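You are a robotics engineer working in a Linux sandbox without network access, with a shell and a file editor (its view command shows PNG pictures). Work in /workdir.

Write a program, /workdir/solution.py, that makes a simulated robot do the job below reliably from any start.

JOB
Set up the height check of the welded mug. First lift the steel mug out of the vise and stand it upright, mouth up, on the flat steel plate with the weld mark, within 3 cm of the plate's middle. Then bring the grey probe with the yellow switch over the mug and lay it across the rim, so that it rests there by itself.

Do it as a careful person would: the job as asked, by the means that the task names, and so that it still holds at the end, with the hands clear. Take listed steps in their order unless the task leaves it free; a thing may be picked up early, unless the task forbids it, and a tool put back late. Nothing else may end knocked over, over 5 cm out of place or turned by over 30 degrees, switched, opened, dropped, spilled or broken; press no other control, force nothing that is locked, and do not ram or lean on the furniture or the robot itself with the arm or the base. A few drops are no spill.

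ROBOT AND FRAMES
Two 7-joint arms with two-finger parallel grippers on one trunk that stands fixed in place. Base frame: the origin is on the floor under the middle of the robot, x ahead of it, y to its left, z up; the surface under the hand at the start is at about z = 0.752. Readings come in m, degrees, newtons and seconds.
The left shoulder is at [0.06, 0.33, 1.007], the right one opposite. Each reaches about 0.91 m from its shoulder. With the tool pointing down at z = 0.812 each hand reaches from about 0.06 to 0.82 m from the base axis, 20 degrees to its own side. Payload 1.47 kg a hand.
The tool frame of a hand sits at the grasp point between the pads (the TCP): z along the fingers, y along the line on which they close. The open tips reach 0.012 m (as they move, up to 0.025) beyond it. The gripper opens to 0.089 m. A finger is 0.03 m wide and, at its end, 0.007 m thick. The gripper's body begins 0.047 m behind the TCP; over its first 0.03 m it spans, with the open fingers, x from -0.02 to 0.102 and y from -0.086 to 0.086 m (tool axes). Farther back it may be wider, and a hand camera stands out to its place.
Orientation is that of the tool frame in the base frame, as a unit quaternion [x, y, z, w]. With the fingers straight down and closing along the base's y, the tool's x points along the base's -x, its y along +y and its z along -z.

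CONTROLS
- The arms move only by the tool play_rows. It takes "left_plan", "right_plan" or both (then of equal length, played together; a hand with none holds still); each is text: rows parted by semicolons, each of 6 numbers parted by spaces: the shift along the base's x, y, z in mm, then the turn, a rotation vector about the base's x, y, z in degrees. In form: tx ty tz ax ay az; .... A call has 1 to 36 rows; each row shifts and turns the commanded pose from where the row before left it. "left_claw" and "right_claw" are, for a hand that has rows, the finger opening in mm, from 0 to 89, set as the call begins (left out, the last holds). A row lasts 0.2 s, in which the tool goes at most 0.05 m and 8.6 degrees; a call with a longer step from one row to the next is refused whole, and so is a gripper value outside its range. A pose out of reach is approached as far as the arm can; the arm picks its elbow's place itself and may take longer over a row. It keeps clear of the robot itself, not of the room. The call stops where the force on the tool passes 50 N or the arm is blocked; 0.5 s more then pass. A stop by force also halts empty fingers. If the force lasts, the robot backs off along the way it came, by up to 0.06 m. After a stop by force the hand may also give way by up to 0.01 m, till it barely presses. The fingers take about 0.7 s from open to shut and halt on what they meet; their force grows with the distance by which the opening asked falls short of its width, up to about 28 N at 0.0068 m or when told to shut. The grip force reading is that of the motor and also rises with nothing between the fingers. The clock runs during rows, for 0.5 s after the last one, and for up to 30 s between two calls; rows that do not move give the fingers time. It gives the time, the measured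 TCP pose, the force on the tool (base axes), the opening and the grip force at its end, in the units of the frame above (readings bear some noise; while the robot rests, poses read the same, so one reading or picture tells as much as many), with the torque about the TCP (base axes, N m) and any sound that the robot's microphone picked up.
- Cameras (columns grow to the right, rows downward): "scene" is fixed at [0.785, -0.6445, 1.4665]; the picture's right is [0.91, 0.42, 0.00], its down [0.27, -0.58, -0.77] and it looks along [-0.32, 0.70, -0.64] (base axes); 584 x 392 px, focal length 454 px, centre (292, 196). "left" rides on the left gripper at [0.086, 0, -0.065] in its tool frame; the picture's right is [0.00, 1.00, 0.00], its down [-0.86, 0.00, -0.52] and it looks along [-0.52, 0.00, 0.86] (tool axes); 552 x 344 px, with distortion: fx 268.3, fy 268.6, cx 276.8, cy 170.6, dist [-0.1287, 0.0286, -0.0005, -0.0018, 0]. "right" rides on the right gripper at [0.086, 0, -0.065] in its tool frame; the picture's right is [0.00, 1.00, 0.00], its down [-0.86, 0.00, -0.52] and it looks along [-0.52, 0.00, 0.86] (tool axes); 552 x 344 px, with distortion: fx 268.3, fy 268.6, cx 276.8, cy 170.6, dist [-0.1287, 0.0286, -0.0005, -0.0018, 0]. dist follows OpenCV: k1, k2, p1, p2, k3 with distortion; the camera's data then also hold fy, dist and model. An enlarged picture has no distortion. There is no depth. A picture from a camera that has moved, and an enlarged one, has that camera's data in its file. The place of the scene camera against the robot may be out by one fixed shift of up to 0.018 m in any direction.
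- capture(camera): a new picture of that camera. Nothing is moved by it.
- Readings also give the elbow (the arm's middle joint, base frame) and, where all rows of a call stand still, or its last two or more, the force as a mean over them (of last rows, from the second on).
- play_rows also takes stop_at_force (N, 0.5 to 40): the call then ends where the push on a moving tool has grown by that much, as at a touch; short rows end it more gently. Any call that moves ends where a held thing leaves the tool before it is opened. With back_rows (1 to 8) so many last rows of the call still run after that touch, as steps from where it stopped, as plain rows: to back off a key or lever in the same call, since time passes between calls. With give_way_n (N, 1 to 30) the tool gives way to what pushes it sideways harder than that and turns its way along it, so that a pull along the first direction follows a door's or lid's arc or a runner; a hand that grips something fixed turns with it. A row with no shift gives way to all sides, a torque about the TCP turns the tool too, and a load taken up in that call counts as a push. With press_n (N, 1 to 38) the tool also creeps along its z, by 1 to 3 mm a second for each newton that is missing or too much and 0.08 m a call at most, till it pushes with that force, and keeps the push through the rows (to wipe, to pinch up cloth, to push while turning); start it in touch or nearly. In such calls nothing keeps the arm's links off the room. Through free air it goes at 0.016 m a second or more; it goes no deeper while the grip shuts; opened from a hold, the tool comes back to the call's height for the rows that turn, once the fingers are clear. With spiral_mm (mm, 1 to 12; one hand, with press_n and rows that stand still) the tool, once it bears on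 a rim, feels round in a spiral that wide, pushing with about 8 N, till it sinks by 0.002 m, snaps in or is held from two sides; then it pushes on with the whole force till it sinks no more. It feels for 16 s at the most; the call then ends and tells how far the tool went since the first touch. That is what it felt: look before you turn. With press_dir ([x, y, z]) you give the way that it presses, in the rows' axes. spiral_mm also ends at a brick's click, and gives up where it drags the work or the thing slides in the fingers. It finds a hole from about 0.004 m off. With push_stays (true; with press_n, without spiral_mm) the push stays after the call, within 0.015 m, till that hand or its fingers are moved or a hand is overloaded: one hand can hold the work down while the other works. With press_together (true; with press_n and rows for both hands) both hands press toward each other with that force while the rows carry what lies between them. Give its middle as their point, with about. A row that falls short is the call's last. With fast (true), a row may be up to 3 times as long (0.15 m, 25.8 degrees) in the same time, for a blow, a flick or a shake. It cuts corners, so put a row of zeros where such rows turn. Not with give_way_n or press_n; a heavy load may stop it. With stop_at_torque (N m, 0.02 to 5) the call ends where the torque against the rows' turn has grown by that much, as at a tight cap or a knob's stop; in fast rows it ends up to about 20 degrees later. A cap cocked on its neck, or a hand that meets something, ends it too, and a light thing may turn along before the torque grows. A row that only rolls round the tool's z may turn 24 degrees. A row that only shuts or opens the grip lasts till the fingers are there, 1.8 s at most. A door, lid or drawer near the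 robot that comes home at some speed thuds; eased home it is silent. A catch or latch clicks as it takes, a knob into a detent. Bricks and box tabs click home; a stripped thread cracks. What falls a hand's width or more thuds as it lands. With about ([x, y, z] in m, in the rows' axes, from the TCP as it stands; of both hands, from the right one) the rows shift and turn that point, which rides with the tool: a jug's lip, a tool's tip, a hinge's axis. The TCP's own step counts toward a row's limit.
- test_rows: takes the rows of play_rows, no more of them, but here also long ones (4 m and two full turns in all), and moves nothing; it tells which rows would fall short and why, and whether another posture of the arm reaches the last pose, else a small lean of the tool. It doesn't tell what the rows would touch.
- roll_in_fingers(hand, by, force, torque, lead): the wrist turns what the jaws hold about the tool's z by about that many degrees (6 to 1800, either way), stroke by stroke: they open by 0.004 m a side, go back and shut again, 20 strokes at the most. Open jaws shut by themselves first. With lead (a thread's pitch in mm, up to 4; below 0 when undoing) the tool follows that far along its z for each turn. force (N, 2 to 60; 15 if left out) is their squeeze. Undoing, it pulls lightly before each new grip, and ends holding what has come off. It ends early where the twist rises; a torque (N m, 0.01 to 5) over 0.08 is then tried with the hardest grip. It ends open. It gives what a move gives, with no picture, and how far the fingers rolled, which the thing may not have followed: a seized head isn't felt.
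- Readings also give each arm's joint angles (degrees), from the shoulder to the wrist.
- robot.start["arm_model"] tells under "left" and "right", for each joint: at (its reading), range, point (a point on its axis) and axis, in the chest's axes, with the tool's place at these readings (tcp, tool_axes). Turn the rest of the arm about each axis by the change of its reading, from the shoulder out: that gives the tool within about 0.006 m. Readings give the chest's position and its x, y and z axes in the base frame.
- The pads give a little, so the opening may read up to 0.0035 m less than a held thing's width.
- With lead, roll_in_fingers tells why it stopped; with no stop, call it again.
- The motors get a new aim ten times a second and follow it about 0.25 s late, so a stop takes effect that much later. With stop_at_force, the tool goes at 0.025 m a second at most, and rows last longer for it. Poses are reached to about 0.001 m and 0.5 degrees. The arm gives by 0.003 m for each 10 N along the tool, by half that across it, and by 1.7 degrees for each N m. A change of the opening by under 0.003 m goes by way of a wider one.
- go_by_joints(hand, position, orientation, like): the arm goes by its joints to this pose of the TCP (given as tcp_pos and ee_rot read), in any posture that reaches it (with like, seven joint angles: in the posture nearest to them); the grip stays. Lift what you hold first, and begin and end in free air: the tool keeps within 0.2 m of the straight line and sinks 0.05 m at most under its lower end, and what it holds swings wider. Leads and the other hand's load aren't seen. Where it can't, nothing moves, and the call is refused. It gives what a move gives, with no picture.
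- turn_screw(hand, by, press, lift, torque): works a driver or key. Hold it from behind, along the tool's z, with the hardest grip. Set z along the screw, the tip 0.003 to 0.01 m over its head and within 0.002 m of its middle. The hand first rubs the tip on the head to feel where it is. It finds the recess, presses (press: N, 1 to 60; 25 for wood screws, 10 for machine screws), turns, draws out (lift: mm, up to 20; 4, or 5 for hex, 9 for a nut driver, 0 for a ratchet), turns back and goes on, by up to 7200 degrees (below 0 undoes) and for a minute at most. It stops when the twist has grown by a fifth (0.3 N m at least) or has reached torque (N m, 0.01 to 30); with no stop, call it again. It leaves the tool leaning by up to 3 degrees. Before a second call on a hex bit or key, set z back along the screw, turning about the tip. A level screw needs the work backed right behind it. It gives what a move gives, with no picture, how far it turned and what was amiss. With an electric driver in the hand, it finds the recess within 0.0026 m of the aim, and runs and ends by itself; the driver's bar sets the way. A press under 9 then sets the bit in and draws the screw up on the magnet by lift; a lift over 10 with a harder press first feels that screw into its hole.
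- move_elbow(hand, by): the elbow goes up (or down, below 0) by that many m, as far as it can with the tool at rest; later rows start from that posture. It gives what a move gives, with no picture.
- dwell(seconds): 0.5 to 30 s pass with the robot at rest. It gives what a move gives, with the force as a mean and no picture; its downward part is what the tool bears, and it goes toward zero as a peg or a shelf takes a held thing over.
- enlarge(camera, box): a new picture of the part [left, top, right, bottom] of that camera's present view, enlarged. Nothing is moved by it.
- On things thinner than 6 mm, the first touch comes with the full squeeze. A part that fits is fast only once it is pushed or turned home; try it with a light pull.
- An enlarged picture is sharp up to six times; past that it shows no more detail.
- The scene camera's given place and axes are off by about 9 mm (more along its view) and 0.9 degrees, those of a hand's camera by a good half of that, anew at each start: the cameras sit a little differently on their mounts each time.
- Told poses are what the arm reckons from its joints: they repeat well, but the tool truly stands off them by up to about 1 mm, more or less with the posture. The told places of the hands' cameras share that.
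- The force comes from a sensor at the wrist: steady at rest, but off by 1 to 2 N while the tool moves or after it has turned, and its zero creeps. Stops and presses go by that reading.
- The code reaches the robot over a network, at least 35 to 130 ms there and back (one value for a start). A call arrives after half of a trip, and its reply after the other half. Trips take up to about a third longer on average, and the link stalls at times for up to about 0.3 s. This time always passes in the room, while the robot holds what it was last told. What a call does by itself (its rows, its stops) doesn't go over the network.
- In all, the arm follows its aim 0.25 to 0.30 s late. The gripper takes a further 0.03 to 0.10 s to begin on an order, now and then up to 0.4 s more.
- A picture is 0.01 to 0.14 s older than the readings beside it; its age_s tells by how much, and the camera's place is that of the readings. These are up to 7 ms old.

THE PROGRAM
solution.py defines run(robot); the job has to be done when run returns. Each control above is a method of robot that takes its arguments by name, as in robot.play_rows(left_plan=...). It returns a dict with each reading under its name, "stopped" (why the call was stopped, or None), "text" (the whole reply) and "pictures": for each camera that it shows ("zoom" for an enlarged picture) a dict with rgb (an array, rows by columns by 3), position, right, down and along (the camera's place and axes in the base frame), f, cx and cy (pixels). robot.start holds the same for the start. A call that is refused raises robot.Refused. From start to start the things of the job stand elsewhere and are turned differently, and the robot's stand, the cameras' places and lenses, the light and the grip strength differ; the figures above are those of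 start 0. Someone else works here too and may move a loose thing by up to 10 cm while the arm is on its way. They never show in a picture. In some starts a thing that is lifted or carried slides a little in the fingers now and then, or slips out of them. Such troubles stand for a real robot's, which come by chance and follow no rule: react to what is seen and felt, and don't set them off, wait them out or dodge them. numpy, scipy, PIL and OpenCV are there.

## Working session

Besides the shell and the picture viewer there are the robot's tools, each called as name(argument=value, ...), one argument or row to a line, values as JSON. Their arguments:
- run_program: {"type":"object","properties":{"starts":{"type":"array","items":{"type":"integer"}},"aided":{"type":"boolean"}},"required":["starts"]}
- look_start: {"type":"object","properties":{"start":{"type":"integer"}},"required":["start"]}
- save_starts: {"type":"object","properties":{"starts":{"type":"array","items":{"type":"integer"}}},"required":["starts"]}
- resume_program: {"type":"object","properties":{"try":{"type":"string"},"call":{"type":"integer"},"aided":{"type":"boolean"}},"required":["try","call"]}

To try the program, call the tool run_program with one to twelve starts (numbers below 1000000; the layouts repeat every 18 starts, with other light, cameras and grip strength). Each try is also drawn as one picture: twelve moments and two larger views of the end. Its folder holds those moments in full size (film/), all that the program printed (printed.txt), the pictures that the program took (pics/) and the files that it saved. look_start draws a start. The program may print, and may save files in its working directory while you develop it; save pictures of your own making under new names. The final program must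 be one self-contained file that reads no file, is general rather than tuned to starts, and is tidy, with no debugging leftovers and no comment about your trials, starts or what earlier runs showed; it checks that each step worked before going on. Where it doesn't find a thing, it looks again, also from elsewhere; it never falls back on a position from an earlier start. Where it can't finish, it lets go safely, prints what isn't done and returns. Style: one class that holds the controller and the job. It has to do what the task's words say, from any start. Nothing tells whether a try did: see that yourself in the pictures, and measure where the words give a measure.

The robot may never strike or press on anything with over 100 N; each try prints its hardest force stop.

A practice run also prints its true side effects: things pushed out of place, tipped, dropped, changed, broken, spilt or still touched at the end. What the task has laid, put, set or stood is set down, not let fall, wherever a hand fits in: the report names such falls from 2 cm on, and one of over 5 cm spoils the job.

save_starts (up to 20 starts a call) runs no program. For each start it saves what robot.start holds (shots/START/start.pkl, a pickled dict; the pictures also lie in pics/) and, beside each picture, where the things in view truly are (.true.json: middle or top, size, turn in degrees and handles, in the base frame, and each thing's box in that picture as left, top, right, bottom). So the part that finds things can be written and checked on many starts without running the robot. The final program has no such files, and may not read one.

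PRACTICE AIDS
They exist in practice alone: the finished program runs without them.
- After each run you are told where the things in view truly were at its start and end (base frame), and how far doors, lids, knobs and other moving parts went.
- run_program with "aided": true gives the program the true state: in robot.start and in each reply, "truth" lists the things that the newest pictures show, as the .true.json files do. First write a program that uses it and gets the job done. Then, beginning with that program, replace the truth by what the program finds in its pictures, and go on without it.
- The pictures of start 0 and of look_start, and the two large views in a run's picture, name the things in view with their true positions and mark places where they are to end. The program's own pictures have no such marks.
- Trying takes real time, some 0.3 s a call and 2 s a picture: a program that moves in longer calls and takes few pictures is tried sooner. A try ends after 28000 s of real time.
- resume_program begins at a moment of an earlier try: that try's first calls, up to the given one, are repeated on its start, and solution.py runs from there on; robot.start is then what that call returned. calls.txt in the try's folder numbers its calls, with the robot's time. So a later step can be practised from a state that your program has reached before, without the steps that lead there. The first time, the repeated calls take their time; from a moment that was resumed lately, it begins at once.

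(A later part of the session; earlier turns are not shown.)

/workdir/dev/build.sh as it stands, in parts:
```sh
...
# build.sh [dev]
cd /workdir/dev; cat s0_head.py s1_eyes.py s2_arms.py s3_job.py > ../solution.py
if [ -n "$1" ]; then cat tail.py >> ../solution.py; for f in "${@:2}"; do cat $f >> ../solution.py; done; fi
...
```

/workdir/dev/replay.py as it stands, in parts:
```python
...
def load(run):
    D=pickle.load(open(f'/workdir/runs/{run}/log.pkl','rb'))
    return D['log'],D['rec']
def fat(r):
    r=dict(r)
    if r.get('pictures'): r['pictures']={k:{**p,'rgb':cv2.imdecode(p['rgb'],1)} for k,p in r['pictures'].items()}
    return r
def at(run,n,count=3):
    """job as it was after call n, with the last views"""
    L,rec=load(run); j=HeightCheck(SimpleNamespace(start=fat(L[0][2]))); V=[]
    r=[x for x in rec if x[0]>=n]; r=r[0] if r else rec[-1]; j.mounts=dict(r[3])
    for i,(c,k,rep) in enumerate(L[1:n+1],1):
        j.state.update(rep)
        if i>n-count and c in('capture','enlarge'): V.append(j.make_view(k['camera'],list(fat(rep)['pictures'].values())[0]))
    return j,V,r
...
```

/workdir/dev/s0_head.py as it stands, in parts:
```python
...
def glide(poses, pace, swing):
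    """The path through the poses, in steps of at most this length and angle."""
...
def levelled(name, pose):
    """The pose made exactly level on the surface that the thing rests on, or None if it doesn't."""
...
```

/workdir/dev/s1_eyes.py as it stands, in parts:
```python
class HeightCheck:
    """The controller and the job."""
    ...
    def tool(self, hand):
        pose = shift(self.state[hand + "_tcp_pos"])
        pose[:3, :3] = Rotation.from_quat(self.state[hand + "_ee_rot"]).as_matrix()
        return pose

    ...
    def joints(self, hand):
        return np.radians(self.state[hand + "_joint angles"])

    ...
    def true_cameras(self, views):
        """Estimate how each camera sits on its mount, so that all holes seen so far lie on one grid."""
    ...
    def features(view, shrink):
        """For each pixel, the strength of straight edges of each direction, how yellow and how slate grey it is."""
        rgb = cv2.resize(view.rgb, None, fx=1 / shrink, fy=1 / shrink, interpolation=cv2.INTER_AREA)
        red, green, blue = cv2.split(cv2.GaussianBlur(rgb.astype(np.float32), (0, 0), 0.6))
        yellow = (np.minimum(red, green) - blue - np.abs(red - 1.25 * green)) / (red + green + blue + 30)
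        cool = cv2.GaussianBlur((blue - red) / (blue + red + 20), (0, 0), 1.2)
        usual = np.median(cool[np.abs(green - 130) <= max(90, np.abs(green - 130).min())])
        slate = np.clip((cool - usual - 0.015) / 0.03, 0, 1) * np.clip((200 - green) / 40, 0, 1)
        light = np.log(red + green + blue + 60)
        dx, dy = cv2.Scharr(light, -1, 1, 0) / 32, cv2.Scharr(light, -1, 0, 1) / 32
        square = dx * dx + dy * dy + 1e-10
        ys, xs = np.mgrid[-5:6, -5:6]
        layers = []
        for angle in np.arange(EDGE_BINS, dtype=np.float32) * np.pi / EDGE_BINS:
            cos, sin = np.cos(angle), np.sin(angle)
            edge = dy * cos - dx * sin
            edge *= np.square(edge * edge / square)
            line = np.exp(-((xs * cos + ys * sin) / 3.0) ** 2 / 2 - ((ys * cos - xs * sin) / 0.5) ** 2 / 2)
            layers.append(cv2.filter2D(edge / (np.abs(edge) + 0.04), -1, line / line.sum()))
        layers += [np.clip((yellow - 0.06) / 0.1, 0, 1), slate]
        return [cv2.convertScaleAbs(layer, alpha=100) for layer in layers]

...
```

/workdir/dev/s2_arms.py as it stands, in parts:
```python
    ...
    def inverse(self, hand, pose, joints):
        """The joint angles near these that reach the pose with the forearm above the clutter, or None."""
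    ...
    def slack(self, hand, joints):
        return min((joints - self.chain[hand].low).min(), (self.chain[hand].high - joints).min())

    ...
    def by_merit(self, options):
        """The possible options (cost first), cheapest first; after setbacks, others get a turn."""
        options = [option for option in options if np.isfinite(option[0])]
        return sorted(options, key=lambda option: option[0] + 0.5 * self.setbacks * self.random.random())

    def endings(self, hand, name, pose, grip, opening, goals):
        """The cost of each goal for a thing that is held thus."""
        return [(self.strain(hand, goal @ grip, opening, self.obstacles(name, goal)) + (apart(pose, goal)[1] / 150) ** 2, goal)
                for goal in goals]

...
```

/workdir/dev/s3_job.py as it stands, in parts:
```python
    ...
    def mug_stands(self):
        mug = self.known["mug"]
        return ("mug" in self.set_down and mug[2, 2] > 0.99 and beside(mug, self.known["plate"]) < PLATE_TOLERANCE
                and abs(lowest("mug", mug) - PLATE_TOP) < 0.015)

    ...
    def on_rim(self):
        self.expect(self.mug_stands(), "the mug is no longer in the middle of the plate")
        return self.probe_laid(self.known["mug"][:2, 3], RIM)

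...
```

```bash
cd /workdir/dev && cat s2_arms.py
```

```text
    # ------------------------------------------------------------------ arms

    @staticmethod
    def expect(condition, trouble):
        if not condition:
            raise RuntimeError(trouble)

    def inverse(self, hand, pose, joints):
        """The joint angles near these that reach the pose with the forearm above the clutter, or None."""
        chain = self.chain[hand]
        for _ in range(40):
            tool, points, axes = self.forward(hand, joints)
            offset, rotation = between(tool, pose)
            miss = np.r_[offset, 0.3 * np.radians(rotation)]
            if np.linalg.norm(miss) < 0.001:
                bent = np.linalg.norm(points[5] - points[1]) < 0.635
                return joints if bent and points[3:6, 2].min() > CLUTTER_TOP + 0.05 else None
            slopes = np.r_[np.cross(axes, tool[:3, 3] - points).T, 0.3 * axes.T]
            step = slopes.T @ np.linalg.solve(slopes @ slopes.T + 2e-4 * np.eye(6), miss)
            joints = np.clip(joints + step * min(1, 0.3 / np.abs(step).max()), chain.low + 0.1, chain.high - 0.1)
        return None

    def follow(self, hand, poses, joints):
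        """The joint angles after going through the poses, or None where the arm can't do so with ease."""
        for pose in glide(poses, 0.06, 12)[1:]:
            before, joints = joints, self.inverse(hand, pose, joints)
            if joints is None or np.abs(joints - before).max() > 0.7 or self.slack(hand, joints) < 0.12:
                return None
        return joints

    def slack(self, hand, joints):
        return min((joints - self.chain[hand].low).min(), (self.chain[hand].high - joints).min())

    def postures(self, hand, pose):
        """Elbow-up postures that reach the pose, those farthest from the joints' stops first."""
        chain = self.chain[hand]
        x, y, _ = pose[:3, 3] - 0.25 * pose[:3, 2] - chain.points[0]
        seeds = [np.r_[np.arctan2(y, x) * chain.axes[0, 2], np.radians([-10, 0, 70, 0, 70, roll])] for roll in (0, 125, -125)]
        found = [joints for joints in (self.inverse(hand, pose, seed) for seed in seeds) if joints is not None]
        return sorted(found, key=lambda joints: np.abs(joints[[2, 4]]).sum() - 2 * min(self.slack(hand, joints), 0.6))

    def move(self, hand, *poses, pace=0.03, **options):
        """Go straight from pose to pose. False where the hand was stopped or fell short."""
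        path = glide([self.command[hand], *poses], pace, 6)
        for first in range(0, len(path) - 1, 36):
            part = path[first:first + 37]
            rows = [np.r_[1000 * offset, rotation] for offset, rotation in map(between, part, part[1:])]
            options[hand + "_plan"] = ";".join(" ".join(f"{value:.3f}" for value in row) for row in rows)
            stopped = self.call("play_rows", **options)["stopped"]
            distance, angle = apart(self.tool(hand), part[-1])
            if stopped or distance > 0.006 or angle > 3:
                self.command[hand] = self.tool(hand)
                return False
            self.command[hand] = part[-1]
        return True

    def fingers(self, hand, gap):
        self.call("play_rows", **{hand + "_plan": "0 0 0 0 0 0", hand + "_claw": round(1000 * gap, 1)})

    def above(self, hand, pose, joints):
        """A pose at the safe height that is a straight move from this one, and its joint angles."""
        if pose[2, 3] > SAFE_HEIGHT - 0.005:
            return pose, joints
        inward = unit((self.chain[hand].points[0] - pose[:3, 3]) * [1, 1, 0])
        for draw in (0, 0.05, 0.10, 0.15, 0.20):
            high = shift((SAFE_HEIGHT - pose[2, 3]) * Z + draw * inward) @ pose
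            reached = self.follow(hand, [pose, high], joints)
            if reached is not None:
                break
        return high, joints if reached is None else reached

    def rise(self, hand):
        if self.tool(hand)[2, 3] < SAFE_HEIGHT - 0.005:
            self.move(hand, self.above(hand, self.command[hand], self.joints(hand))[0])
            self.expect(self.tool(hand)[2, 3] > SAFE_HEIGHT - 0.05, f"the {hand} hand can't rise")

    def travel(self, hand, pose, joints):
        """Take an empty hand to a pose and posture, by way of the safe height."""
        self.rise(hand)
        high, like = self.above(hand, pose, joints)
        self.call("go_by_joints", hand=hand, position=high[:3, 3].tolist(), like=np.degrees(like).tolist(),
                  orientation=Rotation.from_matrix(high[:3, :3]).as_quat().tolist())
        self.command[hand] = self.tool(hand)
        self.expect(high is pose or self.move(hand, pose), f"the {hand} hand didn't get to its place")

    def watch(self, hand, points):
        """Post a hand on its own side, clear of work at these points, with its camera on them."""
        points, side = np.array(points), HANDS[hand]
        eye = np.array([0.30, side * np.clip((side * points[:, 1]).max() + 0.36, 0.36, 0.66), TABLE + 0.44])
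        sight = unit(points.mean(axis=0) - eye)
        for swing in (0, 15, -15, 30, -30):
            along = turn(Z, swing)[:3, :3] @ sight
            pose = frame(eye, along, np.cross(Z, along)) @ turn(X, -12) @ np.linalg.inv(self.lens_on_tool[hand])
            distance, angle = apart(self.tool(hand), pose)
            if distance < 0.05 and angle < 12:
                return
            for joints in self.postures(hand, pose):
                return self.travel(hand, pose, joints)
        self.rise(hand)

    # ------------------------------------------------------------------ planning

    def obstacles(self, name, pose):
        """Boxes that the hand keeps off while it holds this thing at this pose by its first solid."""
        things = {**self.known, name: pose, "vise": self.vise}
        return [(np.linalg.inv(things[other]), solid.min(axis=0), solid.max(axis=0))
                for other in things if things[other] is not None for solid in SOLIDS[other][other == name:]]

    def strain(self, hand, tool, gap, obstacles):
        """How awkward a pose of the hand is for want of reach or room; infinite where it can't be."""
        chain = self.chain[hand]
        wrist = place(np.linalg.inv(chain.tool), chain.points[5])
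        shoulder = place(np.linalg.inv(tool), chain.points[1])
        stretch = np.hypot(shoulder[2] - wrist[2], np.linalg.norm(shoulder[:2]) - np.linalg.norm(wrist[:2]))
        if not 0.2 < stretch < 0.63:
            return np.inf
        points = place(tool, hand_solids(gap))
        room = points[..., 2] - TABLE
        for inverse, low, high in obstacles:
            local = place(inverse, points)
            room = np.minimum(room, np.linalg.norm(local - np.clip(local, low, high), axis=2))
        room = room.min(axis=1)
        if room.min() < 0.002:
            return np.inf
        low = points[points[..., 2] < CLUTTER_TOP + 0.01]
        unseen = (self.bare.query(low[:, :2])[0] > 0.05).sum()
        return ((max(0, stretch - 0.50, 0.35 - stretch) / 0.06) ** 2 + 0.05 * unseen
                + (np.maximum(0, 1 - room[2:] / 0.025) ** 2).sum() * 2 + np.maximum(0, 1 - room[:2] / 0.004).sum())

    def route(self, name, pose, grip, goal):
        """Tool poses that lift a thing, carry it just above all else, and end over its goal."""
        floor = max(CLUTTER_TOP, lowest(name, goal) + 0.025)
        load = np.concatenate(SOLIDS[name] + list(place(grip, hand_solids(0.07))))
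        poses = [blend(pose, goal, share * (2 - share), share) for share in np.linspace(0, 1, 9)]
        return [shift((floor - place(pose, load)[:, 2].min()) * Z) @ pose @ grip for pose in poses]

    def by_merit(self, options):
        """The possible options (cost first), cheapest first; after setbacks, others get a turn."""
        options = [option for option in options if np.isfinite(option[0])]
        return sorted(options, key=lambda option: option[0] + 0.5 * self.setbacks * self.random.random())

    def endings(self, hand, name, pose, grip, opening, goals):
        """The cost of each goal for a thing that is held thus."""
        return [(self.strain(hand, goal @ grip, opening, self.obstacles(name, goal)) + (apart(pose, goal)[1] / 150) ** 2, goal)
                for goal in goals]

    def plan(self, name, goals):
        """The hand, grip and posture that take a thing to one of the goals most easily, or None."""
        pose, options = self.known[name], []
        for hand, grip in itertools.product(HANDS, self.grips(name)):
            cost = grip.cost + self.strain(hand, pose @ grip.pose, grip.opening, self.obstacles(name, pose))
            if np.isfinite(cost):
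                options += [(cost + more, hand, grip, goal)
                            for more, goal in self.endings(hand, name, pose, grip.pose, grip.opening, goals)]
        for _, hand, grip, goal in self.by_merit(options)[:80]:
            ready = pose @ grip.pose @ shift(-APPROACH * Z)
            path = [ready, pose @ grip.pose, *self.route(name, pose, grip.pose, goal), goal @ grip.pose]
            for joints in self.postures(hand, ready):
                if self.follow(hand, path, joints) is not None:
                    return SimpleNamespace(hand=hand, tool=pose @ grip.pose, ready=ready, joints=joints, goal=goal)
        return None

    def grips(self, name):
        """The ways to grip a thing as it lies: the tool's pose in the thing's frame, and more."""
        pose, grips = self.known[name], []

        def offer(tool, width, opening, cost):
            for flip in (0, 180):
                grips.append(SimpleNamespace(pose=np.linalg.inv(pose) @ tool @ turn(Z, flip), width=width,
                                             opening=opening, cost=cost + flip / 360))

        if name == "probe":
            width, height, overlap, room = (*PROBE[[2, 1]], 0.018, 0.012) if self.on_its_side() else (*PROBE[1:], 0.026, 0.024)
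            up = max((sign * axis for sign in (1, -1) for axis in pose[:3, 1:3].T), key=lambda axis: axis[2])
            level = frame(place(pose, PROBE_BALANCE * X), up, pose[:3, 0])
            for lean in range(-40, 41, 8):
                tcp = frame((height / 2 - overlap + finger_reach(width, abs(lean))) * Z, -Z, X)
                offer(level @ tcp @ turn(Y, lean), width, width + room, (lean / 22) ** 2)
            return grips
        if abs(pose[2, 2]) > 0.7:
            levels, leans = [pose @ turn(Z, spin) for spin in range(0, 360, 30)], (0, 20, 35)
        else:
            levels, leans = [frame(pose[:3, 3], pose[:3, 2], Z)], (33,) if self.in_vise() else (33, 45, 60, 75, 90)
        overlap = min(self.overhang() - 0.003, 0.04) if self.in_vise() else 0.025
        for level, end, lean in itertools.product(levels, (0, 180), leans):
            tcp = frame((MUG_HEIGHT / 2 - overlap + finger_reach(2 * MUG_RADIUS, lean)) * Z, -Z, X)
            offer(level @ turn(X, end) @ tcp @ turn(Y, -lean), 2 * MUG_RADIUS, FULLY_OPEN, (lean / 70) ** 2)
        return grips

    def grip_near(self, name, tool):
        """The grip that is most like this pose of the tool, or None if the thing no longer lies near it."""
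        def unlike(grip):
            distance, angle = apart(tool, self.known[name] @ grip.pose)
            return distance / 0.02 + angle / 25

        grip = min(self.grips(name), key=unlike)
        return grip if unlike(grip) < 1.5 else None
```

```bash
cd /workdir/dev && cat s3_job.py
```

```text
    # ------------------------------------------------------------------ how things stand

    def overhang(self):
        return VISE_OVERHANG + place(np.linalg.inv(self.vise), self.known["mug"][:3, 3])[2]

    def in_vise(self):
        if self.vise is None:
            return False
        mug = np.linalg.inv(self.vise) @ self.known["mug"]
        return np.linalg.norm(mug[:2, 3]) < 0.015 and abs(mug[2, 3]) < 0.06 and mug[2, 2] > 0.95

    def note_vise(self):
        """As long as nothing has moved the mug, it shows where the vise is."""
        mug = self.known["mug"]
        if not self.mug_touched and abs(mug[2, 3] - VISE_AXIS) < 0.015 and abs(mug[2, 2]) < 0.2:
            self.vise = frame(np.r_[mug[:2, 3], VISE_AXIS], mug[:3, 2] * [1, 1, 0], Z)
            self.known["mug"] = frame(self.vise[:3, 3], self.vise[:3, 2], mug[:3, 0])

    def on_its_side(self):
        return abs(self.known["probe"][2, 1]) > 0.7

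    def mug_stands(self):
        mug = self.known["mug"]
        return ("mug" in self.set_down and mug[2, 2] > 0.99 and beside(mug, self.known["plate"]) < PLATE_TOLERANCE
                and abs(lowest("mug", mug) - PLATE_TOP) < 0.015)

    def probe_rests(self):
        probe = self.known["probe"] @ shift(PROBE_BALANCE * X)
        return ("probe" in self.set_down and abs(probe[2, 0]) < 0.1 and abs(lowest("probe", probe) - RIM) < 0.012
                and beside(probe, self.known["mug"]) < RIM_TOLERANCE)

    def probe_in_the_way(self):
        """Whether the probe lies on the mug, or where the mug is to stand."""
        probe, mug = self.known["probe"], self.known["mug"]
        line = place(probe, np.linspace(-0.5, 0.5, 9)[:, None] * PROBE[0] * X)
        on_mug = probe[2, 3] > mug[2, 3] and np.linalg.norm(line[:, :2] - mug[:2, 3], axis=1).min() < MUG_RADIUS
        return on_mug or np.linalg.norm(line[:, :2] - self.known["plate"][:2, 3], axis=1).min() < 0.065

    # ------------------------------------------------------------------ goals

    def on_plate(self):
        return headings(resting("mug", shift(self.known["plate"][:3, 3]), PLATE_TOP), 15)

    def probe_laid(self, spot, height):
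        """Level poses of the probe, with the same side up as now, whose balance point is over the spot."""
        roll = 90 * np.round(np.arctan2(*self.known["probe"][2, 1:3]) / np.pi * 2)
        return [resting("probe", pose @ turn(X, roll) @ shift(-PROBE_BALANCE * X), height)
                for pose in headings(shift(np.r_[spot, 0]), 15)]

    def on_rim(self):
        self.expect(self.mug_stands(), "the mug is no longer in the middle of the plate")
        return self.probe_laid(self.known["mug"][:2, 3], RIM)

    def free_spots(self, name):
        """A few spots of bare table near the plate, with room for this thing and a hand."""
        spots = self.places(self.known["plate"], 0.4)
        around = np.array([radius * out[:2] for out, _ in ring(12) for radius in (0.04, 0.09)])
        room = 0.05 - self.bare.query(spots[:, None] + around)[0].max(axis=1)
        for other in self.known.keys() - {name}:
            room = np.minimum(room, np.linalg.norm(spots - self.known[other][:2, 3], axis=1) - 0.18)
        spots = spots[room > 0]
        return spots[np.argsort(np.abs(np.linalg.norm(spots, axis=1) - 0.55) + 0.2 * np.abs(spots[:, 1]))[:4]]

    def probe_aside(self):
        return [pose for spot in self.free_spots("probe") for pose in self.probe_laid(spot, TABLE)]

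    def probe_tipped(self):
        """On a free spot, rolled from its side so far that it sinks onto its underside when let go."""
        roll = np.copysign(TIPPED_ROLL, self.known["probe"][2, 1])
        return [pose for spot in self.free_spots("probe")
                for pose in headings(resting("probe", shift(np.r_[spot, 0]) @ turn(X, roll)), 15)]

    def mug_aside(self):
        """Lying on a free spot with its mouth toward the robot, from where it can be stood up."""
        return [pose @ turn(Z, spin) for spot in self.free_spots("mug") for spin in range(-110, 111, 55)
                for pose in headings(frame(np.r_[spot, TABLE + MUG_RADIUS], np.r_[-spot, 0], Z), 30, -60, 61)]

    # ------------------------------------------------------------------ handling

    def holds(self):
        return abs(self.gap(self.load.hand) - self.load.width + 0.001) < 0.006

    def line_up(self, hand, name, tool):
        """Look at a thing and set the open hand before it. The grip, or None if it is no longer near the tool pose."""
        self.locate(name, self.look_at(self.known[name][:3, 3]))
        self.note_vise()
        grip = self.grip_near(name, tool)
        if grip:
            self.fingers(hand, grip.opening)
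            self.expect(self.move(hand, self.known[name] @ grip.pose @ shift(-0.06 * Z)),
                        f"the hand didn't get before the {name}")
        return grip

    def pick(self, hand, name, tool):
        """After a last look, go in along the fingers and shut them on the thing."""
        grip = self.line_up(hand, name, tool)
        self.expect(grip, f"the {name} has moved away from the hand")
        tool = self.known[name] @ grip.pose
        self.set_down.discard(name)
        self.mug_touched |= name == "mug"
        if not self.move(hand, tool, stop_at_force=5):
            self.expect(apart(self.tool(hand), tool)[0] < 0.008, f"the fingers met something on the way to the {name}")
            self.move(hand, self.command[hand] @ shift(-0.004 * Z))
        self.fingers(hand, 0)
        self.load = SimpleNamespace(hand=hand, name=name, width=grip.width, opening=grip.opening, home=self.known[name],
                                    grip=np.linalg.inv(self.known[name]) @ self.tool(hand))
        self.expect(self.holds(), f"the fingers missed the {name}")

    def bear(self, *poses, **options):
        """Move the hand with its load. False where it was stopped or fell short."""
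        load = self.load
        arrived = self.move(load.hand, *poses, **options)
        self.known[load.name] = self.tool(load.hand) @ np.linalg.inv(load.grip)
        self.expect(self.holds(), f"the {load.name} slipped out of the fingers")
        return arrived

    def draw_out(self, hand, tool):
        """Draw the mug a little along the jaws, so that the fingers can take a deeper hold of it."""
        self.pick(hand, "mug", tool)
        self.bear(shift((0.042 - self.overhang()) * self.vise[:3, 2]) @ self.command[hand], pace=0.005)
        self.fingers(hand, FULLY_OPEN)
        self.load = None

    def regard_load(self, views):
        """Measure how the load sits in the fingers, where it can slide and swivel."""
        load, tool = self.load, self.tool(self.load.hand)
        slides, swivels = np.arange(-5, 6) * 0.008, np.radians(range(-64, 65, 8))
        poses = tool @ nudge(lattice(slides, [0], slides, [0], swivels, [0])) @ np.linalg.inv(load.grip)
        fits = [self.polish(load.name, pose, views, [0.008, 0.001, 0.008, 1, 8, 1], axes=tool)
                for pose in (self.known[load.name], poses[self.score(load.name, poses, views, 0.006)[:, 0].argmax()])]
        fit = fits[int(fits[1].points > 1.25 * fits[0].points + 2)]
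        self.note("held " + load.name, fits, views)
        if fit.quality > 0.1:
            load.grip = np.linalg.inv(fit.pose) @ tool
            self.known[load.name] = fit.pose

    def carry(self, goals):
        """Take the load to above the easiest of the goals, and return that goal."""
        load, hand = self.load, self.load.hand
        options = self.endings(hand, load.name, self.known[load.name], load.grip, load.opening, goals)
        for _, goal in self.by_merit(options)[:12]:
            route = self.route(load.name, self.known[load.name], load.grip, goal)
            if self.follow(hand, [self.command[hand], *route, goal @ load.grip], self.joints(hand)) is not None:
                if self.bear(*route):
                    return goal
        raise RuntimeError(f"no way was found to carry the {load.name} to its place")

    def lower(self, goal):
        """Lower the load to its goal. True where it touched something."""
        hand, tool = self.load.hand, goal @ self.load.grip
        self.bear(shift((self.command[hand][2, 3] - tool[2, 3]) * Z) @ tool, pace=0.015)
        return not self.bear(shift(-0.012 * Z) @ tool, stop_at_force=3)

    def review(self, goal, goals, base):
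        """Look at the load and at what it is to rest on. The goal that is now the most like this one."""
        views = self.look_at((goal[:3, 3] + self.known[self.load.name][:3, 3]) / 2)
        self.regard_load(views)
        if base:
            self.locate(base, views)
        return min(goals(), key=lambda pose: apart(pose, goal) @ np.array([1, 0.001]), default=goal)

    def put(self, goals, base):
        """Bring the load to a goal, until it is both felt and seen to sit there."""
        name = self.load.name
        for _ in range(5):
            goal = self.review(self.carry(goals()), goals, base)
            if beside(goal, self.known[name]) < 0.04:
                touched = self.lower(goal)
                goal = self.review(goal, goals, base)
                distance, tilt = apart(goal, self.known[name])[0], np.linalg.norm((goal - self.known[name])[2, :3])
                if touched and distance < 0.010 and tilt < np.radians(8):
                    return
        raise RuntimeError(f"the {name} doesn't come to sit in its place")

    def release(self):
        load, self.load = self.load, None
        self.fingers(load.hand, load.opening)
        self.move(load.hand, self.command[load.hand] @ shift(-APPROACH * Z), pace=0.02)

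    def reach_for(self, name, goals):
        """Bring one hand before a thing, with the other watching. The plan, or None if there is none."""
        for _ in range(4):
            plan = self.plan(name, goals())
            if plan is None:
                return None
            self.watch(next(hand for hand in HANDS if hand != plan.hand), [plan.tool[:3, 3], plan.goal[:3, 3]])
            self.travel(plan.hand, plan.ready, plan.joints)
            if self.line_up(plan.hand, name, plan.tool):
                return plan
        raise RuntimeError(f"the {name} doesn't stay in one place")

    def transfer(self, name, goals, base=None):
        """Move a thing to one of its goals, which may be on another thing. False where no way is found."""
        plan = self.reach_for(name, goals)
        if plan is None:
            return False
        if name == "mug" and self.in_vise() and self.overhang() < 0.035:
            self.draw_out(plan.hand, plan.tool)
        self.pick(plan.hand, name, plan.tool)
        self.bear(self.route(name, self.known[name], self.load.grip, plan.goal)[0], pace=0.012)
        self.regard_load(self.look_at(self.known[name][:3, 3]))
        self.put(goals, base)
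        self.release()
        self.set_down.add(name)
        self.fallen.discard(name)
        views = self.look_at(self.known[name][:3, 3])
        for thing in dict.fromkeys([name, base, "plate"] if base else [name]):
            self.locate(thing, views)
        return True

    def let_go(self):
        """After a setback: set a load down where it came from, or else where it is, and clear the hands."""
        if self.load and self.holds():
            try:
                self.lower(self.carry([self.load.home]))
            except (RuntimeError, self.robot.Refused):
                if self.holds():
                    self.move(self.load.hand, shift(-0.2 * Z) @ self.command[self.load.hand], stop_at_force=4)
        if self.load:
            self.fallen.add(self.load.name)
            self.release()
        for hand in HANDS:
            if self.tool(hand)[2, 3] < CLUTTER_TOP + 0.03:
                self.move(hand, self.command[hand] @ shift(-0.05 * Z), pace=0.02)

    # ------------------------------------------------------------------ the job

    def advance(self):
        """Do the step that the state of things calls for."""
        if self.mug_stands():
            moved = ((self.on_its_side() and self.setbacks < 8 and self.transfer("probe", self.probe_tipped))
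                     or self.transfer("probe", self.on_rim, "mug") or self.transfer("probe", self.probe_aside))
        elif self.probe_in_the_way():
            moved = self.transfer("probe", self.probe_aside)
        else:
            moved = self.transfer("mug", self.on_plate, "plate") or self.transfer("mug", self.mug_aside)
        self.expect(moved, "no way was found to take the next step")

    def run(self):
        self.true_cameras(list(self.first_views.values()))
        unsure = True
        for _ in range(ROUNDS):
            try:
                if unsure:
                    self.let_go()
                    self.survey()
                    self.note_vise()
                    unsure = False
                if self.mug_stands() and self.probe_rests():
                    for hand in HANDS:
                        self.rise(hand)
                    print("The mug stands on the plate and the probe lies across its rim.")
                    return
                self.advance()
            except (RuntimeError, self.robot.Refused) as trouble:
                print(f"Setback: {trouble}.")
                self.setbacks += 1
                unsure = True
        self.let_go()
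        print("Not done.")


def run(robot):
    HeightCheck(robot).run()
```

```bash
cd /workdir/dev && cat tail.py && cat t10.py && cat t9.py && cat off.py && cat replay.py && cat drop.py && ls ../runs | tail -30 && ls ../shots | head -50
```

```text
# ======== DEV ONLY
import pickle, time, traceback
_Base = HeightCheck
class HeightCheck(_Base):
    def __init__(s, robot):
        s.out = open('long.txt', 'w'); s.log = []; s.T = {}; s.t0 = time.time(); s.n = 0; s.rec = []
        s.eat(robot.start)
        s.log.append(('start', {}, s.slim(robot.start)))
        _Base.__init__(s, robot)
    def P(s, *a):
        print('[%d %.0fs/%.0f]' % (s.n, s.state['clock'], time.time() - s.t0), *a, file=s.out); s.out.flush()
    def eat(s, r):
        for t in r.get('truth') or []: s.T[t['name'].split()[-1] if 'mode' not in t['name'] else 'm'] = t
    def slim(s, r):
        r = dict(r)
        if r.get('pictures'):
            r['pictures'] = {k: {**p, 'rgb': cv2.imencode('.png', np.ascontiguousarray(p['rgb']))[1]} for k, p in r['pictures'].items()}
        return r
    def call(s, control, **k):
        s.n += 1
        try: r = _Base.call(s, control, **k)
        except Exception as e:
            s.P('REFUSED', control, k, e); raise
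        s.eat(r); s.log.append((control, k, s.slim(r)))
        if control in ('play_rows', 'go_by_joints'):
            h = k.get('hand') or ('left' if 'left_plan' in k else 'right'); st = s.state
            s.P(control[:4], h, {a: b for a, b in k.items() if a in ('stop_at_force', h + '_claw')}, st[h + '_tcp_pos'], 'F', st[h + '_force'], 'gap', st[h + '_finger_gap'],
                'q', np.round(st[h + '_joint angles']).astype(int).tolist(), (r.get('stopped') or '')[:70])
        return r
    def err(s, name, pose):
        t = s.T.get(name.split()[-1])
        if not t: return np.round(pose[:3, 3] * 1000).tolist()
        off = {'mug': 0.0195 * X, 'probe': 0.008 * X, 'plate': NONE}[name.split()[-1]]
        return np.round((place(pose, off) - t['centre']) * 1000).astype(int).tolist()
    def note(s, name, fits, views):
        fits = sorted(fits, key=lambda f: -f.points)
        s.rec.append((s.n, name, [(f.pose, f.points, f.quality) for f in fits], dict(s.mounts), dict(s.T)))
        s.P('FIT', name, len(views), ' '.join('%.0f/%.2f@%d' % (f.points, f.quality, 1000 * apart(f.pose, fits[0].pose)[0]) for f in fits[:5]),
            *(['err', s.err(name, fits[0].pose), 'tilt %.0f' % np.degrees(np.arccos(np.clip(fits[0].pose[2, 2], -1, 1))), s.T.get(name.split()[-1], {}).get('tilt')] if fits else []))
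    def find(s, name, *a, **k):
        p = _Base.find(s, name, *a, **k)
        s.P('   ->', name, None if p is None else s.err(name, p.pose))
        return p
    def plan(s, name, goals):
        p = _Base.plan(s, name, goals)
        s.P('PLAN', name, p and (p.hand, 'z', p.ready[:3, 2].round(2).tolist(), 'x', p.ready[:3, 0].round(2).tolist(), np.degrees(p.joints).round().tolist(), 'turn %.0f' % apart(s.known[name], p.goal)[1]))
        return p
    def let_go(s):
        s.P('LETGO'); _Base.let_go(s)
    def run(s):
        try: _Base.run(s)
        except Exception:
            print(traceback.format_exc()[-1500:])
        finally:
            s.P('END', {c: ((m[:3] * 1000).round().tolist(), np.degrees(m[3:]).round(1).tolist()) for c, m in s.mounts.items()})
            pickle.dump(dict(log=s.log, rec=s.rec), open('log.pkl', 'wb'))
# start pictures: seek probe and pendant
from off import *
for s in map(int,sys.argv[1:]):
    j,V,T=start(s); j.true_cameras(V); G=truth0(T); out=[]
    G['pendant']=shift(T['laser height probe']['centre'])@turn(Z,T['laser height probe']['yaw'])@shift([.010,.318,-.015])@turn(Z,-142)@shift([.004,.101,0])
    for name in('probe','pendant'):
        t=time.time(); F=j.fits(name,usual_rests(name),V,j.places(),3); F.sort(key=lambda f:-f.points)
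        out.append('%s %.1fs '%(name,time.time()-t)+' '.join('%.0f/%.2f@%d,%d'%(f.points,f.quality,1000*apart(f.pose,G[name])[0],apart(f.pose,G[name])[1]) for f in F[:3]))
    print(s,' | '.join(out),flush=True)
import off,os
off.DK=float(os.environ['DK'])
from replay import *
def tpose(T):
    return np.array(T['probe']['centre'])
for run,ns in (('014_start11',(84,91,103,105,157,162,220,243,251,260)),('014_start3',(85,165,170,188)),('014_start0',(61,))):
    L,rec=load(run)
    j0=HeightCheck(SimpleNamespace(start=fat(L[0][2]))); j0.true_cameras(list(j0.first_views.values()))
    for n in ns:
        T=[r for r in rec if r[0]>=n][0][4]
        j,V,_=at(run,n,3); j.bare=j0.bare; c=tpose(T); t=time.time()
        F=j.fits('probe',usual_rests('probe'),V,j.places(shift(c),0.14),2); F.sort(key=lambda f:-f.points)
        print(run[-7:],n,len(V),T['probe']['tilt'],' '.join('%.0f/%.2f@%d,%d'%(f.points,f.quality,1000*np.linalg.norm(place(f.pose,0.008*X)-c),np.degrees(np.arccos(np.clip(f.pose[2,2],-1,1)))) for f in F[:4]),flush=True)
import sys,json,pickle,glob,time,os
sys.path.insert(0,'/workdir/dev')
src=''.join(open(f).read() for f in sorted(glob.glob('/workdir/dev/s[0-9]_*.py')))
exec(compile(src,'sol','exec'),globals())
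from mont import mont
np.set_printoptions(precision=3,suppress=True,linewidth=170)
def start(s):
    d=pickle.load(open(f'/workdir/shots/{s}/start.pkl','rb')); T={}
    for c in ['scene','left','right']:
        for t in json.load(open(f'/workdir/shots/{s}/pics/000_{c}.true.json'))['things']: T[t['name']]=t
    j=HeightCheck(SimpleNamespace(start=d)); V=[j.make_view(c,d['pictures'][c]) for c in('left','right','scene')]
    return j,V,T
def truth0(T):
    p=T['weld test plate']; r=T['laser height probe']; m=T['steel mug']
    return dict(plate=shift(p['centre'])@turn(Z,p['yaw']),probe=shift(r['centre'])@turn(Z,r['yaw'])@shift(-0.008*X),
      mug=shift(m['centre'])@turn(Z,m['yaw']-90)@turn(X,-8)@frame(-0.0195*Z,-X,Z))
def draw(j,v,items,box=None,up=1):
    im=v.rgb[:,:,::-1].copy(); im[v.free==0]=im[v.free==0]//2+np.array([60,0,0],np.uint8)
    im=cv2.resize(im,None,fx=up,fy=up,interpolation=cv2.INTER_CUBIC)
    for name,pose,col in items:
        M=OUTLINES[name]; e=place(np.linalg.inv(pose),j.eye(v)[:3,3]); s=unit(e-M[:,:3])
        sh=((s*M[:,6:9]).sum(1)+M[:,15]>=0)&((s*M[:,9:12]).sum(1)<=0)
        P=M[:,:3]+M[:,12:13]*unit(np.cross(M[:,3:6],s))
        u,d=j.project(v,place(pose,P[sh]))
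        for a in (u[d>0.01]+0.5)*up-0.5:
            if np.abs(a).max()<5000: cv2.circle(im,(int(a[0]*16),int(a[1]*16)),20,col,-1,cv2.LINE_AA,4)
    if box is not None:
        u,d=j.project(v,box[0]); r=int(box[1]*v.f/max(d,0.05)*up); u=np.clip((u*up),-3000,3000)
        im=cv2.getRectSubPix(im,(int(2.6*r),2*r),(float(u[0]),float(u[1])))
    return im
from off import *
def load(run):
    D=pickle.load(open(f'/workdir/runs/{run}/log.pkl','rb'))
    return D['log'],D['rec']
def fat(r):
    r=dict(r)
    if r.get('pictures'): r['pictures']={k:{**p,'rgb':cv2.imdecode(p['rgb'],1)} for k,p in r['pictures'].items()}
    return r
def at(run,n,count=3):
    """job as it was after call n, with the last views"""
    L,rec=load(run); j=HeightCheck(SimpleNamespace(start=fat(L[0][2]))); V=[]
    r=[x for x in rec if x[0]>=n]; r=r[0] if r else rec[-1]; j.mounts=dict(r[3])
    for i,(c,k,rep) in enumerate(L[1:n+1],1):
        j.state.update(rep)
        if i>n-count and c in('capture','enlarge'): V.append(j.make_view(k['camera'],list(fat(rep)['pictures'].values())[0]))
    return j,V,r
if __name__=='__main__':
    import cProfile,pstats,resource
    L,rec=load(sys.argv[1]); N=int(sys.argv[2])
    class Rb:
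        Refused=type('Refused',(Exception,),{}); start=fat(L[0][2]); i=0
        def __getattr__(s,name):
            def f(**k):
                s.i+=1
                if s.i>N or L[s.i][0]!=name: print('end at',s.i,name,L[s.i][0]); raise SystemExit
                return fat(L[s.i][2])
            return f
    p=cProfile.Profile(); p.enable()
    try: run(Rb())
    except SystemExit: pass
    p.disable(); pstats.Stats(p).sort_stats('tottime').print_stats(12); print('RSS MB',resource.getrusage(resource.RUSAGE_SELF).ru_maxrss/1024)


_B3 = HeightCheck
class HeightCheck(_B3):
    """dev only: opens the fingers once at a random point of the mug's / probe's way"""
    def bear(s, *poses, **k):
        if not hasattr(s, 'drops'):
            seed = int(abs(s.robot.start['pictures']['scene']['rgb'].astype(int).sum())) % 100000
            r = np.random.default_rng(seed); s.drops = {'mug': r.integers(0, 9), 'probe': r.integers(0, 9)}
        name = s.load.name
        if len(poses) == 9 and name in s.drops:
            n = s.drops.pop(name); h = s.load.hand
            s.move(h, *poses[:n + 1]); s.P('DROP', name, n); print('DROP', name, n)
            s.call('play_rows', **{h + '_plan': '0 0 0 0 0 0', h + '_claw': 1000 * s.load.width + 5})
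            s.move(h, shift(0.03 * Z) @ s.command[h]); s.fingers(h, 0)
            poses = [s.command[h]]
        return _B3.bear(s, *poses, **k)
009_start5
010_start0
011_start0
012_start10
013_start1
013_start2
013_start3
013_start4
013_start6
013_start7
014_start0
014_start1
014_start11
014_start12
014_start3
014_start4
014_start8
014_start9
015_start0
015_start1
015_start11
015_start3
015_start36
015_start9
016_start0
016_start1
016_start11
016_start3
016_start36
016_start9
0
1
10
11
12
13
14
15
16
17
18
19
2
20
21
22
23
24
25
26
27
28
29
3
30
31
32
33
34
35
36
4
41
5
6
7
8
9
```

```bash
cd /workdir/dev && python - <<'E'
import re
s=open('s1_eyes.py').read()
old="slate = np.clip((cool - usual - 0.015) / 0.03, 0, 1) * np.clip((200 - green) / 40, 0, 1)"
new="slate = np.interp(cool - usual, [0.015, 0.045, 0.16, 0.22], [0, 1, 1, 0]) * np.clip((200 - green) / 40, 0, 1)"
assert old in s
open('s1_eyes.py','w').write(s.replace(old,new))
E
(python t10.py 0 1 2 3 4 5 6 7 8 > /tmp/a.txt &  python t10.py 9 10 11 12 13 14 15 16 17 > /tmp/b.txt; wait); cat /tmp/a.txt /tmp/b.txt; DK=0 python t9.py
```

```text
0 probe 6.0s 53/0.24@7,0 22/0.12@392,117 22/0.10@21,83 | pendant 1.2s 42/0.15@2,1 29/0.10@3,179 19/0.08@90,177
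1 probe 6.8s 77/0.29@4,1 36/0.15@19,91 32/0.15@11,80 | pendant 1.5s 64/0.22@8,0 27/0.09@7,179 17/0.06@91,179
2 probe 5.9s 24/0.11@5,0 17/0.11@21,177 15/0.08@388,122 | pendant 1.2s 43/0.25@1,0 30/0.17@5,179 20/0.13@130,179
3 probe 5.9s 89/0.31@1,0 42/0.17@15,90 30/0.11@62,90 | pendant 1.3s 31/0.19@4,2 21/0.13@3,178 17/0.10@86,179
4 probe 5.1s 68/0.27@4,2 67/0.27@4,1 23/0.09@67,89 | pendant 0.9s 43/0.17@5,0 25/0.09@139,177 20/0.07@136,1
5 probe 4.7s 81/0.27@2,0 24/0.08@15,18 23/0.12@11,95 | pendant 0.9s 40/0.19@6,0 22/0.09@3,179 18/0.12@129,179
6 probe 5.6s 59/0.30@5,1 22/0.08@65,90 18/0.10@16,88 | pendant 1.1s 51/0.20@10,0 37/0.16@6,179 23/0.10@128,177
7 probe 7.4s 46/0.17@3,1 18/0.07@19,21 17/0.11@15,89 | pendant 1.7s 14/0.04@415,49 13/0.05@2,1 9/0.02@497,52
8 probe 6.5s 48/0.21@4,1 22/0.09@392,121 20/0.09@396,175 | pendant 1.2s 13/0.05@6,1 12/0.08@1065,56 11/0.04@51,0
9 probe 6.2s 77/0.31@3,1 39/0.23@13,87 29/0.12@21,22 | pendant 1.2s 34/0.16@5,0 31/0.15@4,179 25/0.15@88,179
10 probe 6.4s 59/0.26@1,1 21/0.22@698,176 20/0.20@697,173 | pendant 1.5s 58/0.21@3,0 42/0.16@4,179 18/0.07@30,1
11 probe 6.3s 61/0.29@5,2 29/0.16@16,97 23/0.17@10,89 | pendant 1.2s 57/0.19@3,0 29/0.10@38,0 27/0.09@9,178
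12 probe 6.6s 61/0.26@2,1 23/0.16@11,81 20/0.14@10,97 | pendant 1.5s 62/0.23@5,0 34/0.12@133,178 28/0.11@4,178
13 probe 5.8s 57/0.28@10,2 25/0.13@17,86 25/0.13@17,85 | pendant 1.1s 46/0.18@7,0 33/0.14@14,179 25/0.11@98,179
14 probe 6.2s 40/0.14@42,1 39/0.14@3,2 12/0.15@750,174 | pendant 1.1s 12/0.04@384,139 12/0.04@486,54 -1/-0.00@497,50
15 probe 5.0s 68/0.35@3,0 35/0.21@13,92 21/0.11@15,92 | pendant 1.2s 36/0.22@6,0 28/0.17@5,179 12/0.09@99,178
16 probe 7.4s 36/0.17@46,6 26/0.14@4,3 16/0.20@555,119 | pendant 1.3s 34/0.21@4,0 32/0.20@5,0 16/0.04@517,145
17 probe 5.6s 77/0.32@3,1 77/0.32@2,2 27/0.16@20,179 | pendant 1.1s 43/0.19@7,0 41/0.18@4,179 16/0.10@83,179
start11 84 3 171 60/0.27@1,170 43/0.24@15,171 42/0.22@2,94 41/0.21@3,93
start11 91 3 171 59/0.27@1,169 42/0.22@3,94 41/0.24@16,171 41/0.22@1,97
start11 103 3 171 38/0.27@3,168 29/0.14@2,10 29/0.19@13,178 28/0.25@4,93
start11 105 3 171 52/0.22@1,168 41/0.24@4,93 41/0.22@15,101 40/0.24@14,168
start11 157 3 171 59/0.27@4,173 45/0.22@2,91 43/0.28@15,167 41/0.22@16,90
start11 162 3 171 56/0.28@3,172 42/0.22@0,100 41/0.29@15,168 38/0.14@1,12
start11 220 3 171 64/0.29@1,169 50/0.25@0,96 46/0.29@14,167 43/0.22@16,93
start11 243 3 171 67/0.30@1,170 45/0.23@3,93 42/0.24@16,171 40/0.19@18,99
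start11 251 3 171 59/0.31@3,173 43/0.24@15,91 40/0.24@3,91 40/0.22@14,173
start11 260 3 171 64/0.30@0,169 48/0.30@15,168 46/0.24@1,99 41/0.15@1,10
_start3 85 3 90 83/0.33@2,87 46/0.17@17,87 38/0.15@16,4 37/0.21@20,172
_start3 165 3 90 87/0.33@1,85 73/0.27@2,94 41/0.19@21,97 41/0.20@108,91
_start3 170 3 90 81/0.36@1,87 41/0.16@1,88 35/0.19@14,171 33/0.18@20,94
_start3 188 3 90 76/0.33@1,89 62/0.29@5,93 37/0.15@17,88 31/0.23@4,178
_start0 61 2 0 66/0.32@2,6 29/0.16@11,96 27/0.28@87,90 25/0.19@8,94
```

View /workdir/start0/pics/000_scene.png

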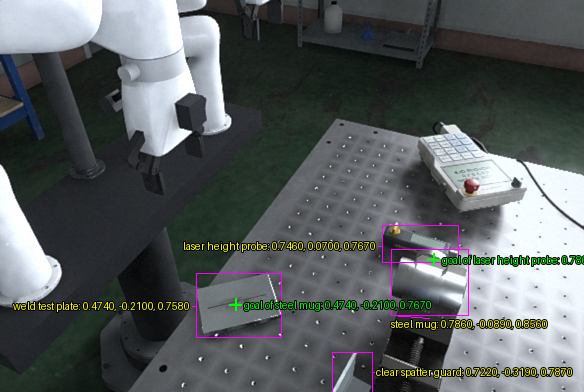

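```bash
cd /workdir && grep -n "" runs/014_start11/long.txt | awk -F'[][ ]' '{ if (($2>=150 && $2<=178) || ($2>=262 && $2<=280)) print }' | cut -c1-210 | cut -d: -f2-; cat runs/014_start11/printed.txt
```

```text
[151 147s/357] FIT mug 3 59/0.29@0 48/0.30@0 12/0.08@30 4/0.03@129 3/0.02@92 err [-1, -1, 1] tilt 1 0
[151 147s/357]    -> mug [-1, -1, 0]
[151 147s/358] PLAN probe ('left', 'z', [0.47, -0.02, -0.88], 'x', [0.87, -0.14, 0.47], [24.0, 36.0, -12.0, 97.0, 0.0, 20.0, 8.0], 'turn 38')
[152 162s/360] go_b right {} [0.3667, -0.303, 1.1979] F [-0.9, 0.1, 0.4] gap 0.0887 q [-12, -46, -6, 128, 32, 82, 112] 
[153 166s/363] go_b left {} [0.74, 0.1648, 1.0324] F [0.0, -0.2, -0.2] gap 0.0632 q [24, 25, -12, 85, -1, 43, 8] 
[154 167s/366] play left {} [0.7404, 0.1643, 0.8595] F [-0.1, 0.1, 0.3] gap 0.0632 q [24, 36, -10, 97, -1, 20, 9] 
[157 167s/371] FIT probe 3 25/0.17@0 21/0.13@147 19/0.17@115 17/0.09@135 17/0.12@153 err [-1, -1, -4] tilt 176 171
[157 167s/371]    -> probe [-2, 2, -9]
[158 171s/374] play left {'left_claw': np.float64(64.0)} [0.7396, 0.1645, 0.8587] F [0.0, 0.1, 0.1] gap 0.0632 q [24, 36, -10, 97, -1, 20, 9] 
[159 172s/375] play left {} [0.7438, 0.1694, 0.8351] F [-0.2, 0.0, 0.0] gap 0.0632 q [23, 38, -11, 100, 0, 11, 12] 
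[162 172s/380] FIT probe 3 25/0.18@0 18/0.14@156 18/0.21@122 17/0.14@152 14/0.13@106 err [-2, -1, -5] tilt 176 171
[162 172s/380]    -> probe [0, 1, -9]
[163 176s/383] play left {'left_claw': np.float64(64.0)} [0.7439, 0.1695, 0.8353] F [-0.2, 0.2, 0.1] gap 0.0632 q [23, 38, -11, 100, 0, 11, 12] 
[164 177s/385] play left {} [0.7461, 0.1689, 0.8355] F [-0.2, -0.1, 0.3] gap 0.0632 q [24, 39, -11, 99, 0, 12, 13] 
[165 180s/387] play left {'stop_at_force': 5} [0.7777, 0.1662, 0.7844] F [-0.2, -0.3, -0.1] gap 0.0632 q [21, 50, -10, 88, 1, 11, 12] 
[166 182s/389] play left {'left_claw': 0} [0.7776, 0.1661, 0.7845] F [-0.1, 0.1, -0.1] gap 0.0399 q [21, 50, -10, 88, 1, 11, 12] 
[167 185s/394] play left {} [0.7774, 0.1656, 0.9462] F [0.1, 0.0, -1.7] gap 0.0399 q [22, 34, -10, 86, 0, 29, 11] 
[170 185s/397] FIT held probe 3 7/0.11@0 7/0.11@0 err [0, 0, -4] tilt 176 171
[170 185s/397] LETGO
[171 194s/407] play left {'stop_at_force': 4} [0.7778, 0.1657, 0.7887] F [-0.2, -0.2, -0.3] gap 0.0399 q [21, 49, -9, 89, 1, 11, 12] stopped in row 6 (left hand): the force on the tool changed by as much
[172 195s/408] play left {'left_claw': np.float64(64.0)} [0.7778, 0.1658, 0.7887] F [0.0, -0.2, -0.1] gap 0.0644 q [21, 49, -9, 89, 1, 11, 12] 
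[173 196s/410] play left {} [0.7353, 0.1684, 0.8564] F [0.1, -0.2, -0.3] gap 0.0644 q [24, 35, -12, 102, -1, 13, 13] 
[174 198s/411] play left {} [0.7093, 0.1704, 0.8987] F [0.0, -0.1, -0.1] gap 0.0644 q [27, 26, -14, 108, -2, 16, 15] 
[175 199s/413] play left {} [0.7093, 0.1702, 1.0323] F [0.1, 0.0, -0.3] gap 0.0644 q [28, 17, -14, 98, -4, 35, 14] 
[176 202s/416] go_b left {} [0.3684, 0.2772, 1.1738] F [-0.4, -5.6, 0.3] gap 0.0644 q [-3, -44, -2, 127, 21, 81, 124] 
[177 204s/417] go_b right {} [0.3678, -0.2776, 1.1747] F [0.0, -0.1, 0.6] gap 0.0887 q [-3, -44, -2, 127, 21, 81, 124] 
[262 291s/581] play left {} [0.7618, 0.1705, 0.8356] F [-0.3, 0.0, -0.1] gap 0.0639 q [21, 41, -9, 94, -9, 14, 23] 
[265 291s/587] FIT probe 3 27/0.19@0 22/0.25@127 22/0.26@109 18/0.15@129 17/0.20@124 err [-1, 0, -5] tilt 176 171
[265 291s/587]    -> probe [0, -1, -9]
[266 295s/591] play left {'left_claw': np.float64(64.0)} [0.7618, 0.1705, 0.8355] F [-0.2, -0.1, 0.0] gap 0.0639 q [21, 41, -9, 94, -9, 14, 23] 
[267 296s/592] play left {} [0.7626, 0.1673, 0.8353] F [-0.1, 0.1, 0.1] gap 0.0639 q [23, 42, -11, 94, -9, 15, 26] 
[268 299s/595] play left {'stop_at_force': 5} [0.7945, 0.1674, 0.784] F [0.2, 0.1, 0.0] gap 0.0639 q [20, 53, -9, 83, -8, 14, 25] 
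[269 301s/598] play left {'left_claw': 0} [0.7945, 0.1678, 0.7843] F [0.2, 0.1, 0.1] gap 0.0399 q [20, 53, -10, 83, -8, 14, 25] 
[270 304s/604] play left {} [0.794, 0.1678, 0.9462] F [0.6, 0.0, -2.1] gap 0.0399 q [20, 38, -8, 80, -7, 32, 21] 
[273 304s/608] FIT held probe 3 14/0.23@0 14/0.23@0 err [0, 0, -2] tilt 173 171
[273 304s/608] LETGO
[274 312s/620] play left {'stop_at_force': 4} [0.794, 0.1681, 0.7894] F [-0.5, 0.3, -0.7] gap 0.0399 q [20, 52, -9, 83, -8, 15, 24] stopped in row 6 (left hand): the force on the tool changed by as much
[275 313s/621] play left {'left_claw': np.float64(64.0)} [0.794, 0.1681, 0.7894] F [-0.3, 0.4, 0.1] gap 0.0636 q [20, 52, -9, 83, -8, 15, 25] 
[276 315s/623] play left {} [0.7518, 0.1674, 0.8572] F [-0.2, 0.3, -0.2] gap 0.0636 q [24, 38, -11, 97, -9, 16, 26] 
[277 317s/625] play left {} [0.7255, 0.1669, 0.8993] F [-0.1, 0.2, 0.0] gap 0.0636 q [26, 29, -13, 103, -10, 18, 26] 
[278 318s/628] play left {} [0.7255, 0.1664, 1.0322] F [0.1, 0.0, 0.1] gap 0.0636 q [25, 20, -11, 93, -8, 37, 22] 
[279 321s/631] go_b left {} [0.3684, 0.2776, 1.1744] F [-0.5, -4.8, 0.3] gap 0.0636 q [-3, -44, -2, 127, 21, 81, 124] 
Setback: the probe slipped out of the fingers.
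Setback: the probe is not where it was.
Setback: no way was found to carry the probe to its place.
Setback: the probe slipped out of the fingers.
Setback: no way was found to carry the probe to its place.
The mug stands on the plate and the probe lies across its rim.
```

```bash
cd /workdir/dev && cat > t11.py <<'E'
from replay import *
run,n=sys.argv[1],int(sys.argv[2])
L,rec=load(run)
j,V,r=at(run,n,3)
j0=HeightCheck(SimpleNamespace(start=fat(L[0][2]))); j0.true_cameras(list(j0.first_views.values())); j.bare=j0.bare
def last(name):
    x=[q for q in rec if q[0]<=n and q[1].split()[-1]==name and not q[1].startswith('seek')][-1]; return x[2][0][0]
j.known={k:last(k) for k in('plate','mug','probe')}
j.known['mug']=levelled('mug',j.known['mug']); j.set_down={'mug'}
h='left'; j.command[h]=j.tool(h); grip=np.linalg.inv(j.known['probe'])@j.tool(h)
print(j.known['probe'],j.known['mug'],j.mug_stands())
O=j.endings(h,'probe',j.known['probe'],grip,0.064,j.on_rim())
print([round(o[0],1) for o in O])
for c,g in j.by_merit(O):
    route=j.route('probe',j.known['probe'],grip,g); q=j.joints(h); why='ok'
    for i,p in enumerate(glide([j.command[h],*route,g@grip],0.06,12)[1:]):
        b,q=q,j.inverse(h,p,q)
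        if q is None: why='ik %d %s'%(i,np.degrees(b).round()); break
        if np.abs(q-b).max()>0.7: why='jump %d'%i; break
        if j.slack(h,q)<0.12: why='slack %d %s'%(i,np.degrees(q).round()); break
    print('%.1f'%c,why)
E
python t11.py 014_start11 170
```

```text
[[ 0.995 -0.073 -0.072  0.769]
 [-0.073 -0.997  0.004  0.165]
 [-0.072  0.001 -0.997  0.935]
 [ 0.     0.     0.     1.   ]] [[ 0.204  0.979  0.     0.544]
 [-0.979  0.204  0.    -0.034]
 [ 0.    -0.     1.     0.819]
 [ 0.     0.     0.     1.   ]] True
[np.float64(inf), np.float64(inf), np.float64(inf), np.float64(inf), np.float64(inf), np.float64(inf), np.float64(inf), np.float64(inf), np.float64(inf), np.float64(inf), np.float64(inf), np.float64(inf), np.float64(inf), np.float64(inf), np.float64(inf), np.float64(inf), np.float64(inf), np.float64(inf), np.float64(inf), np.float64(inf), np.float64(inf), np.float64(inf), np.float64(inf), np.float64(inf)]
```

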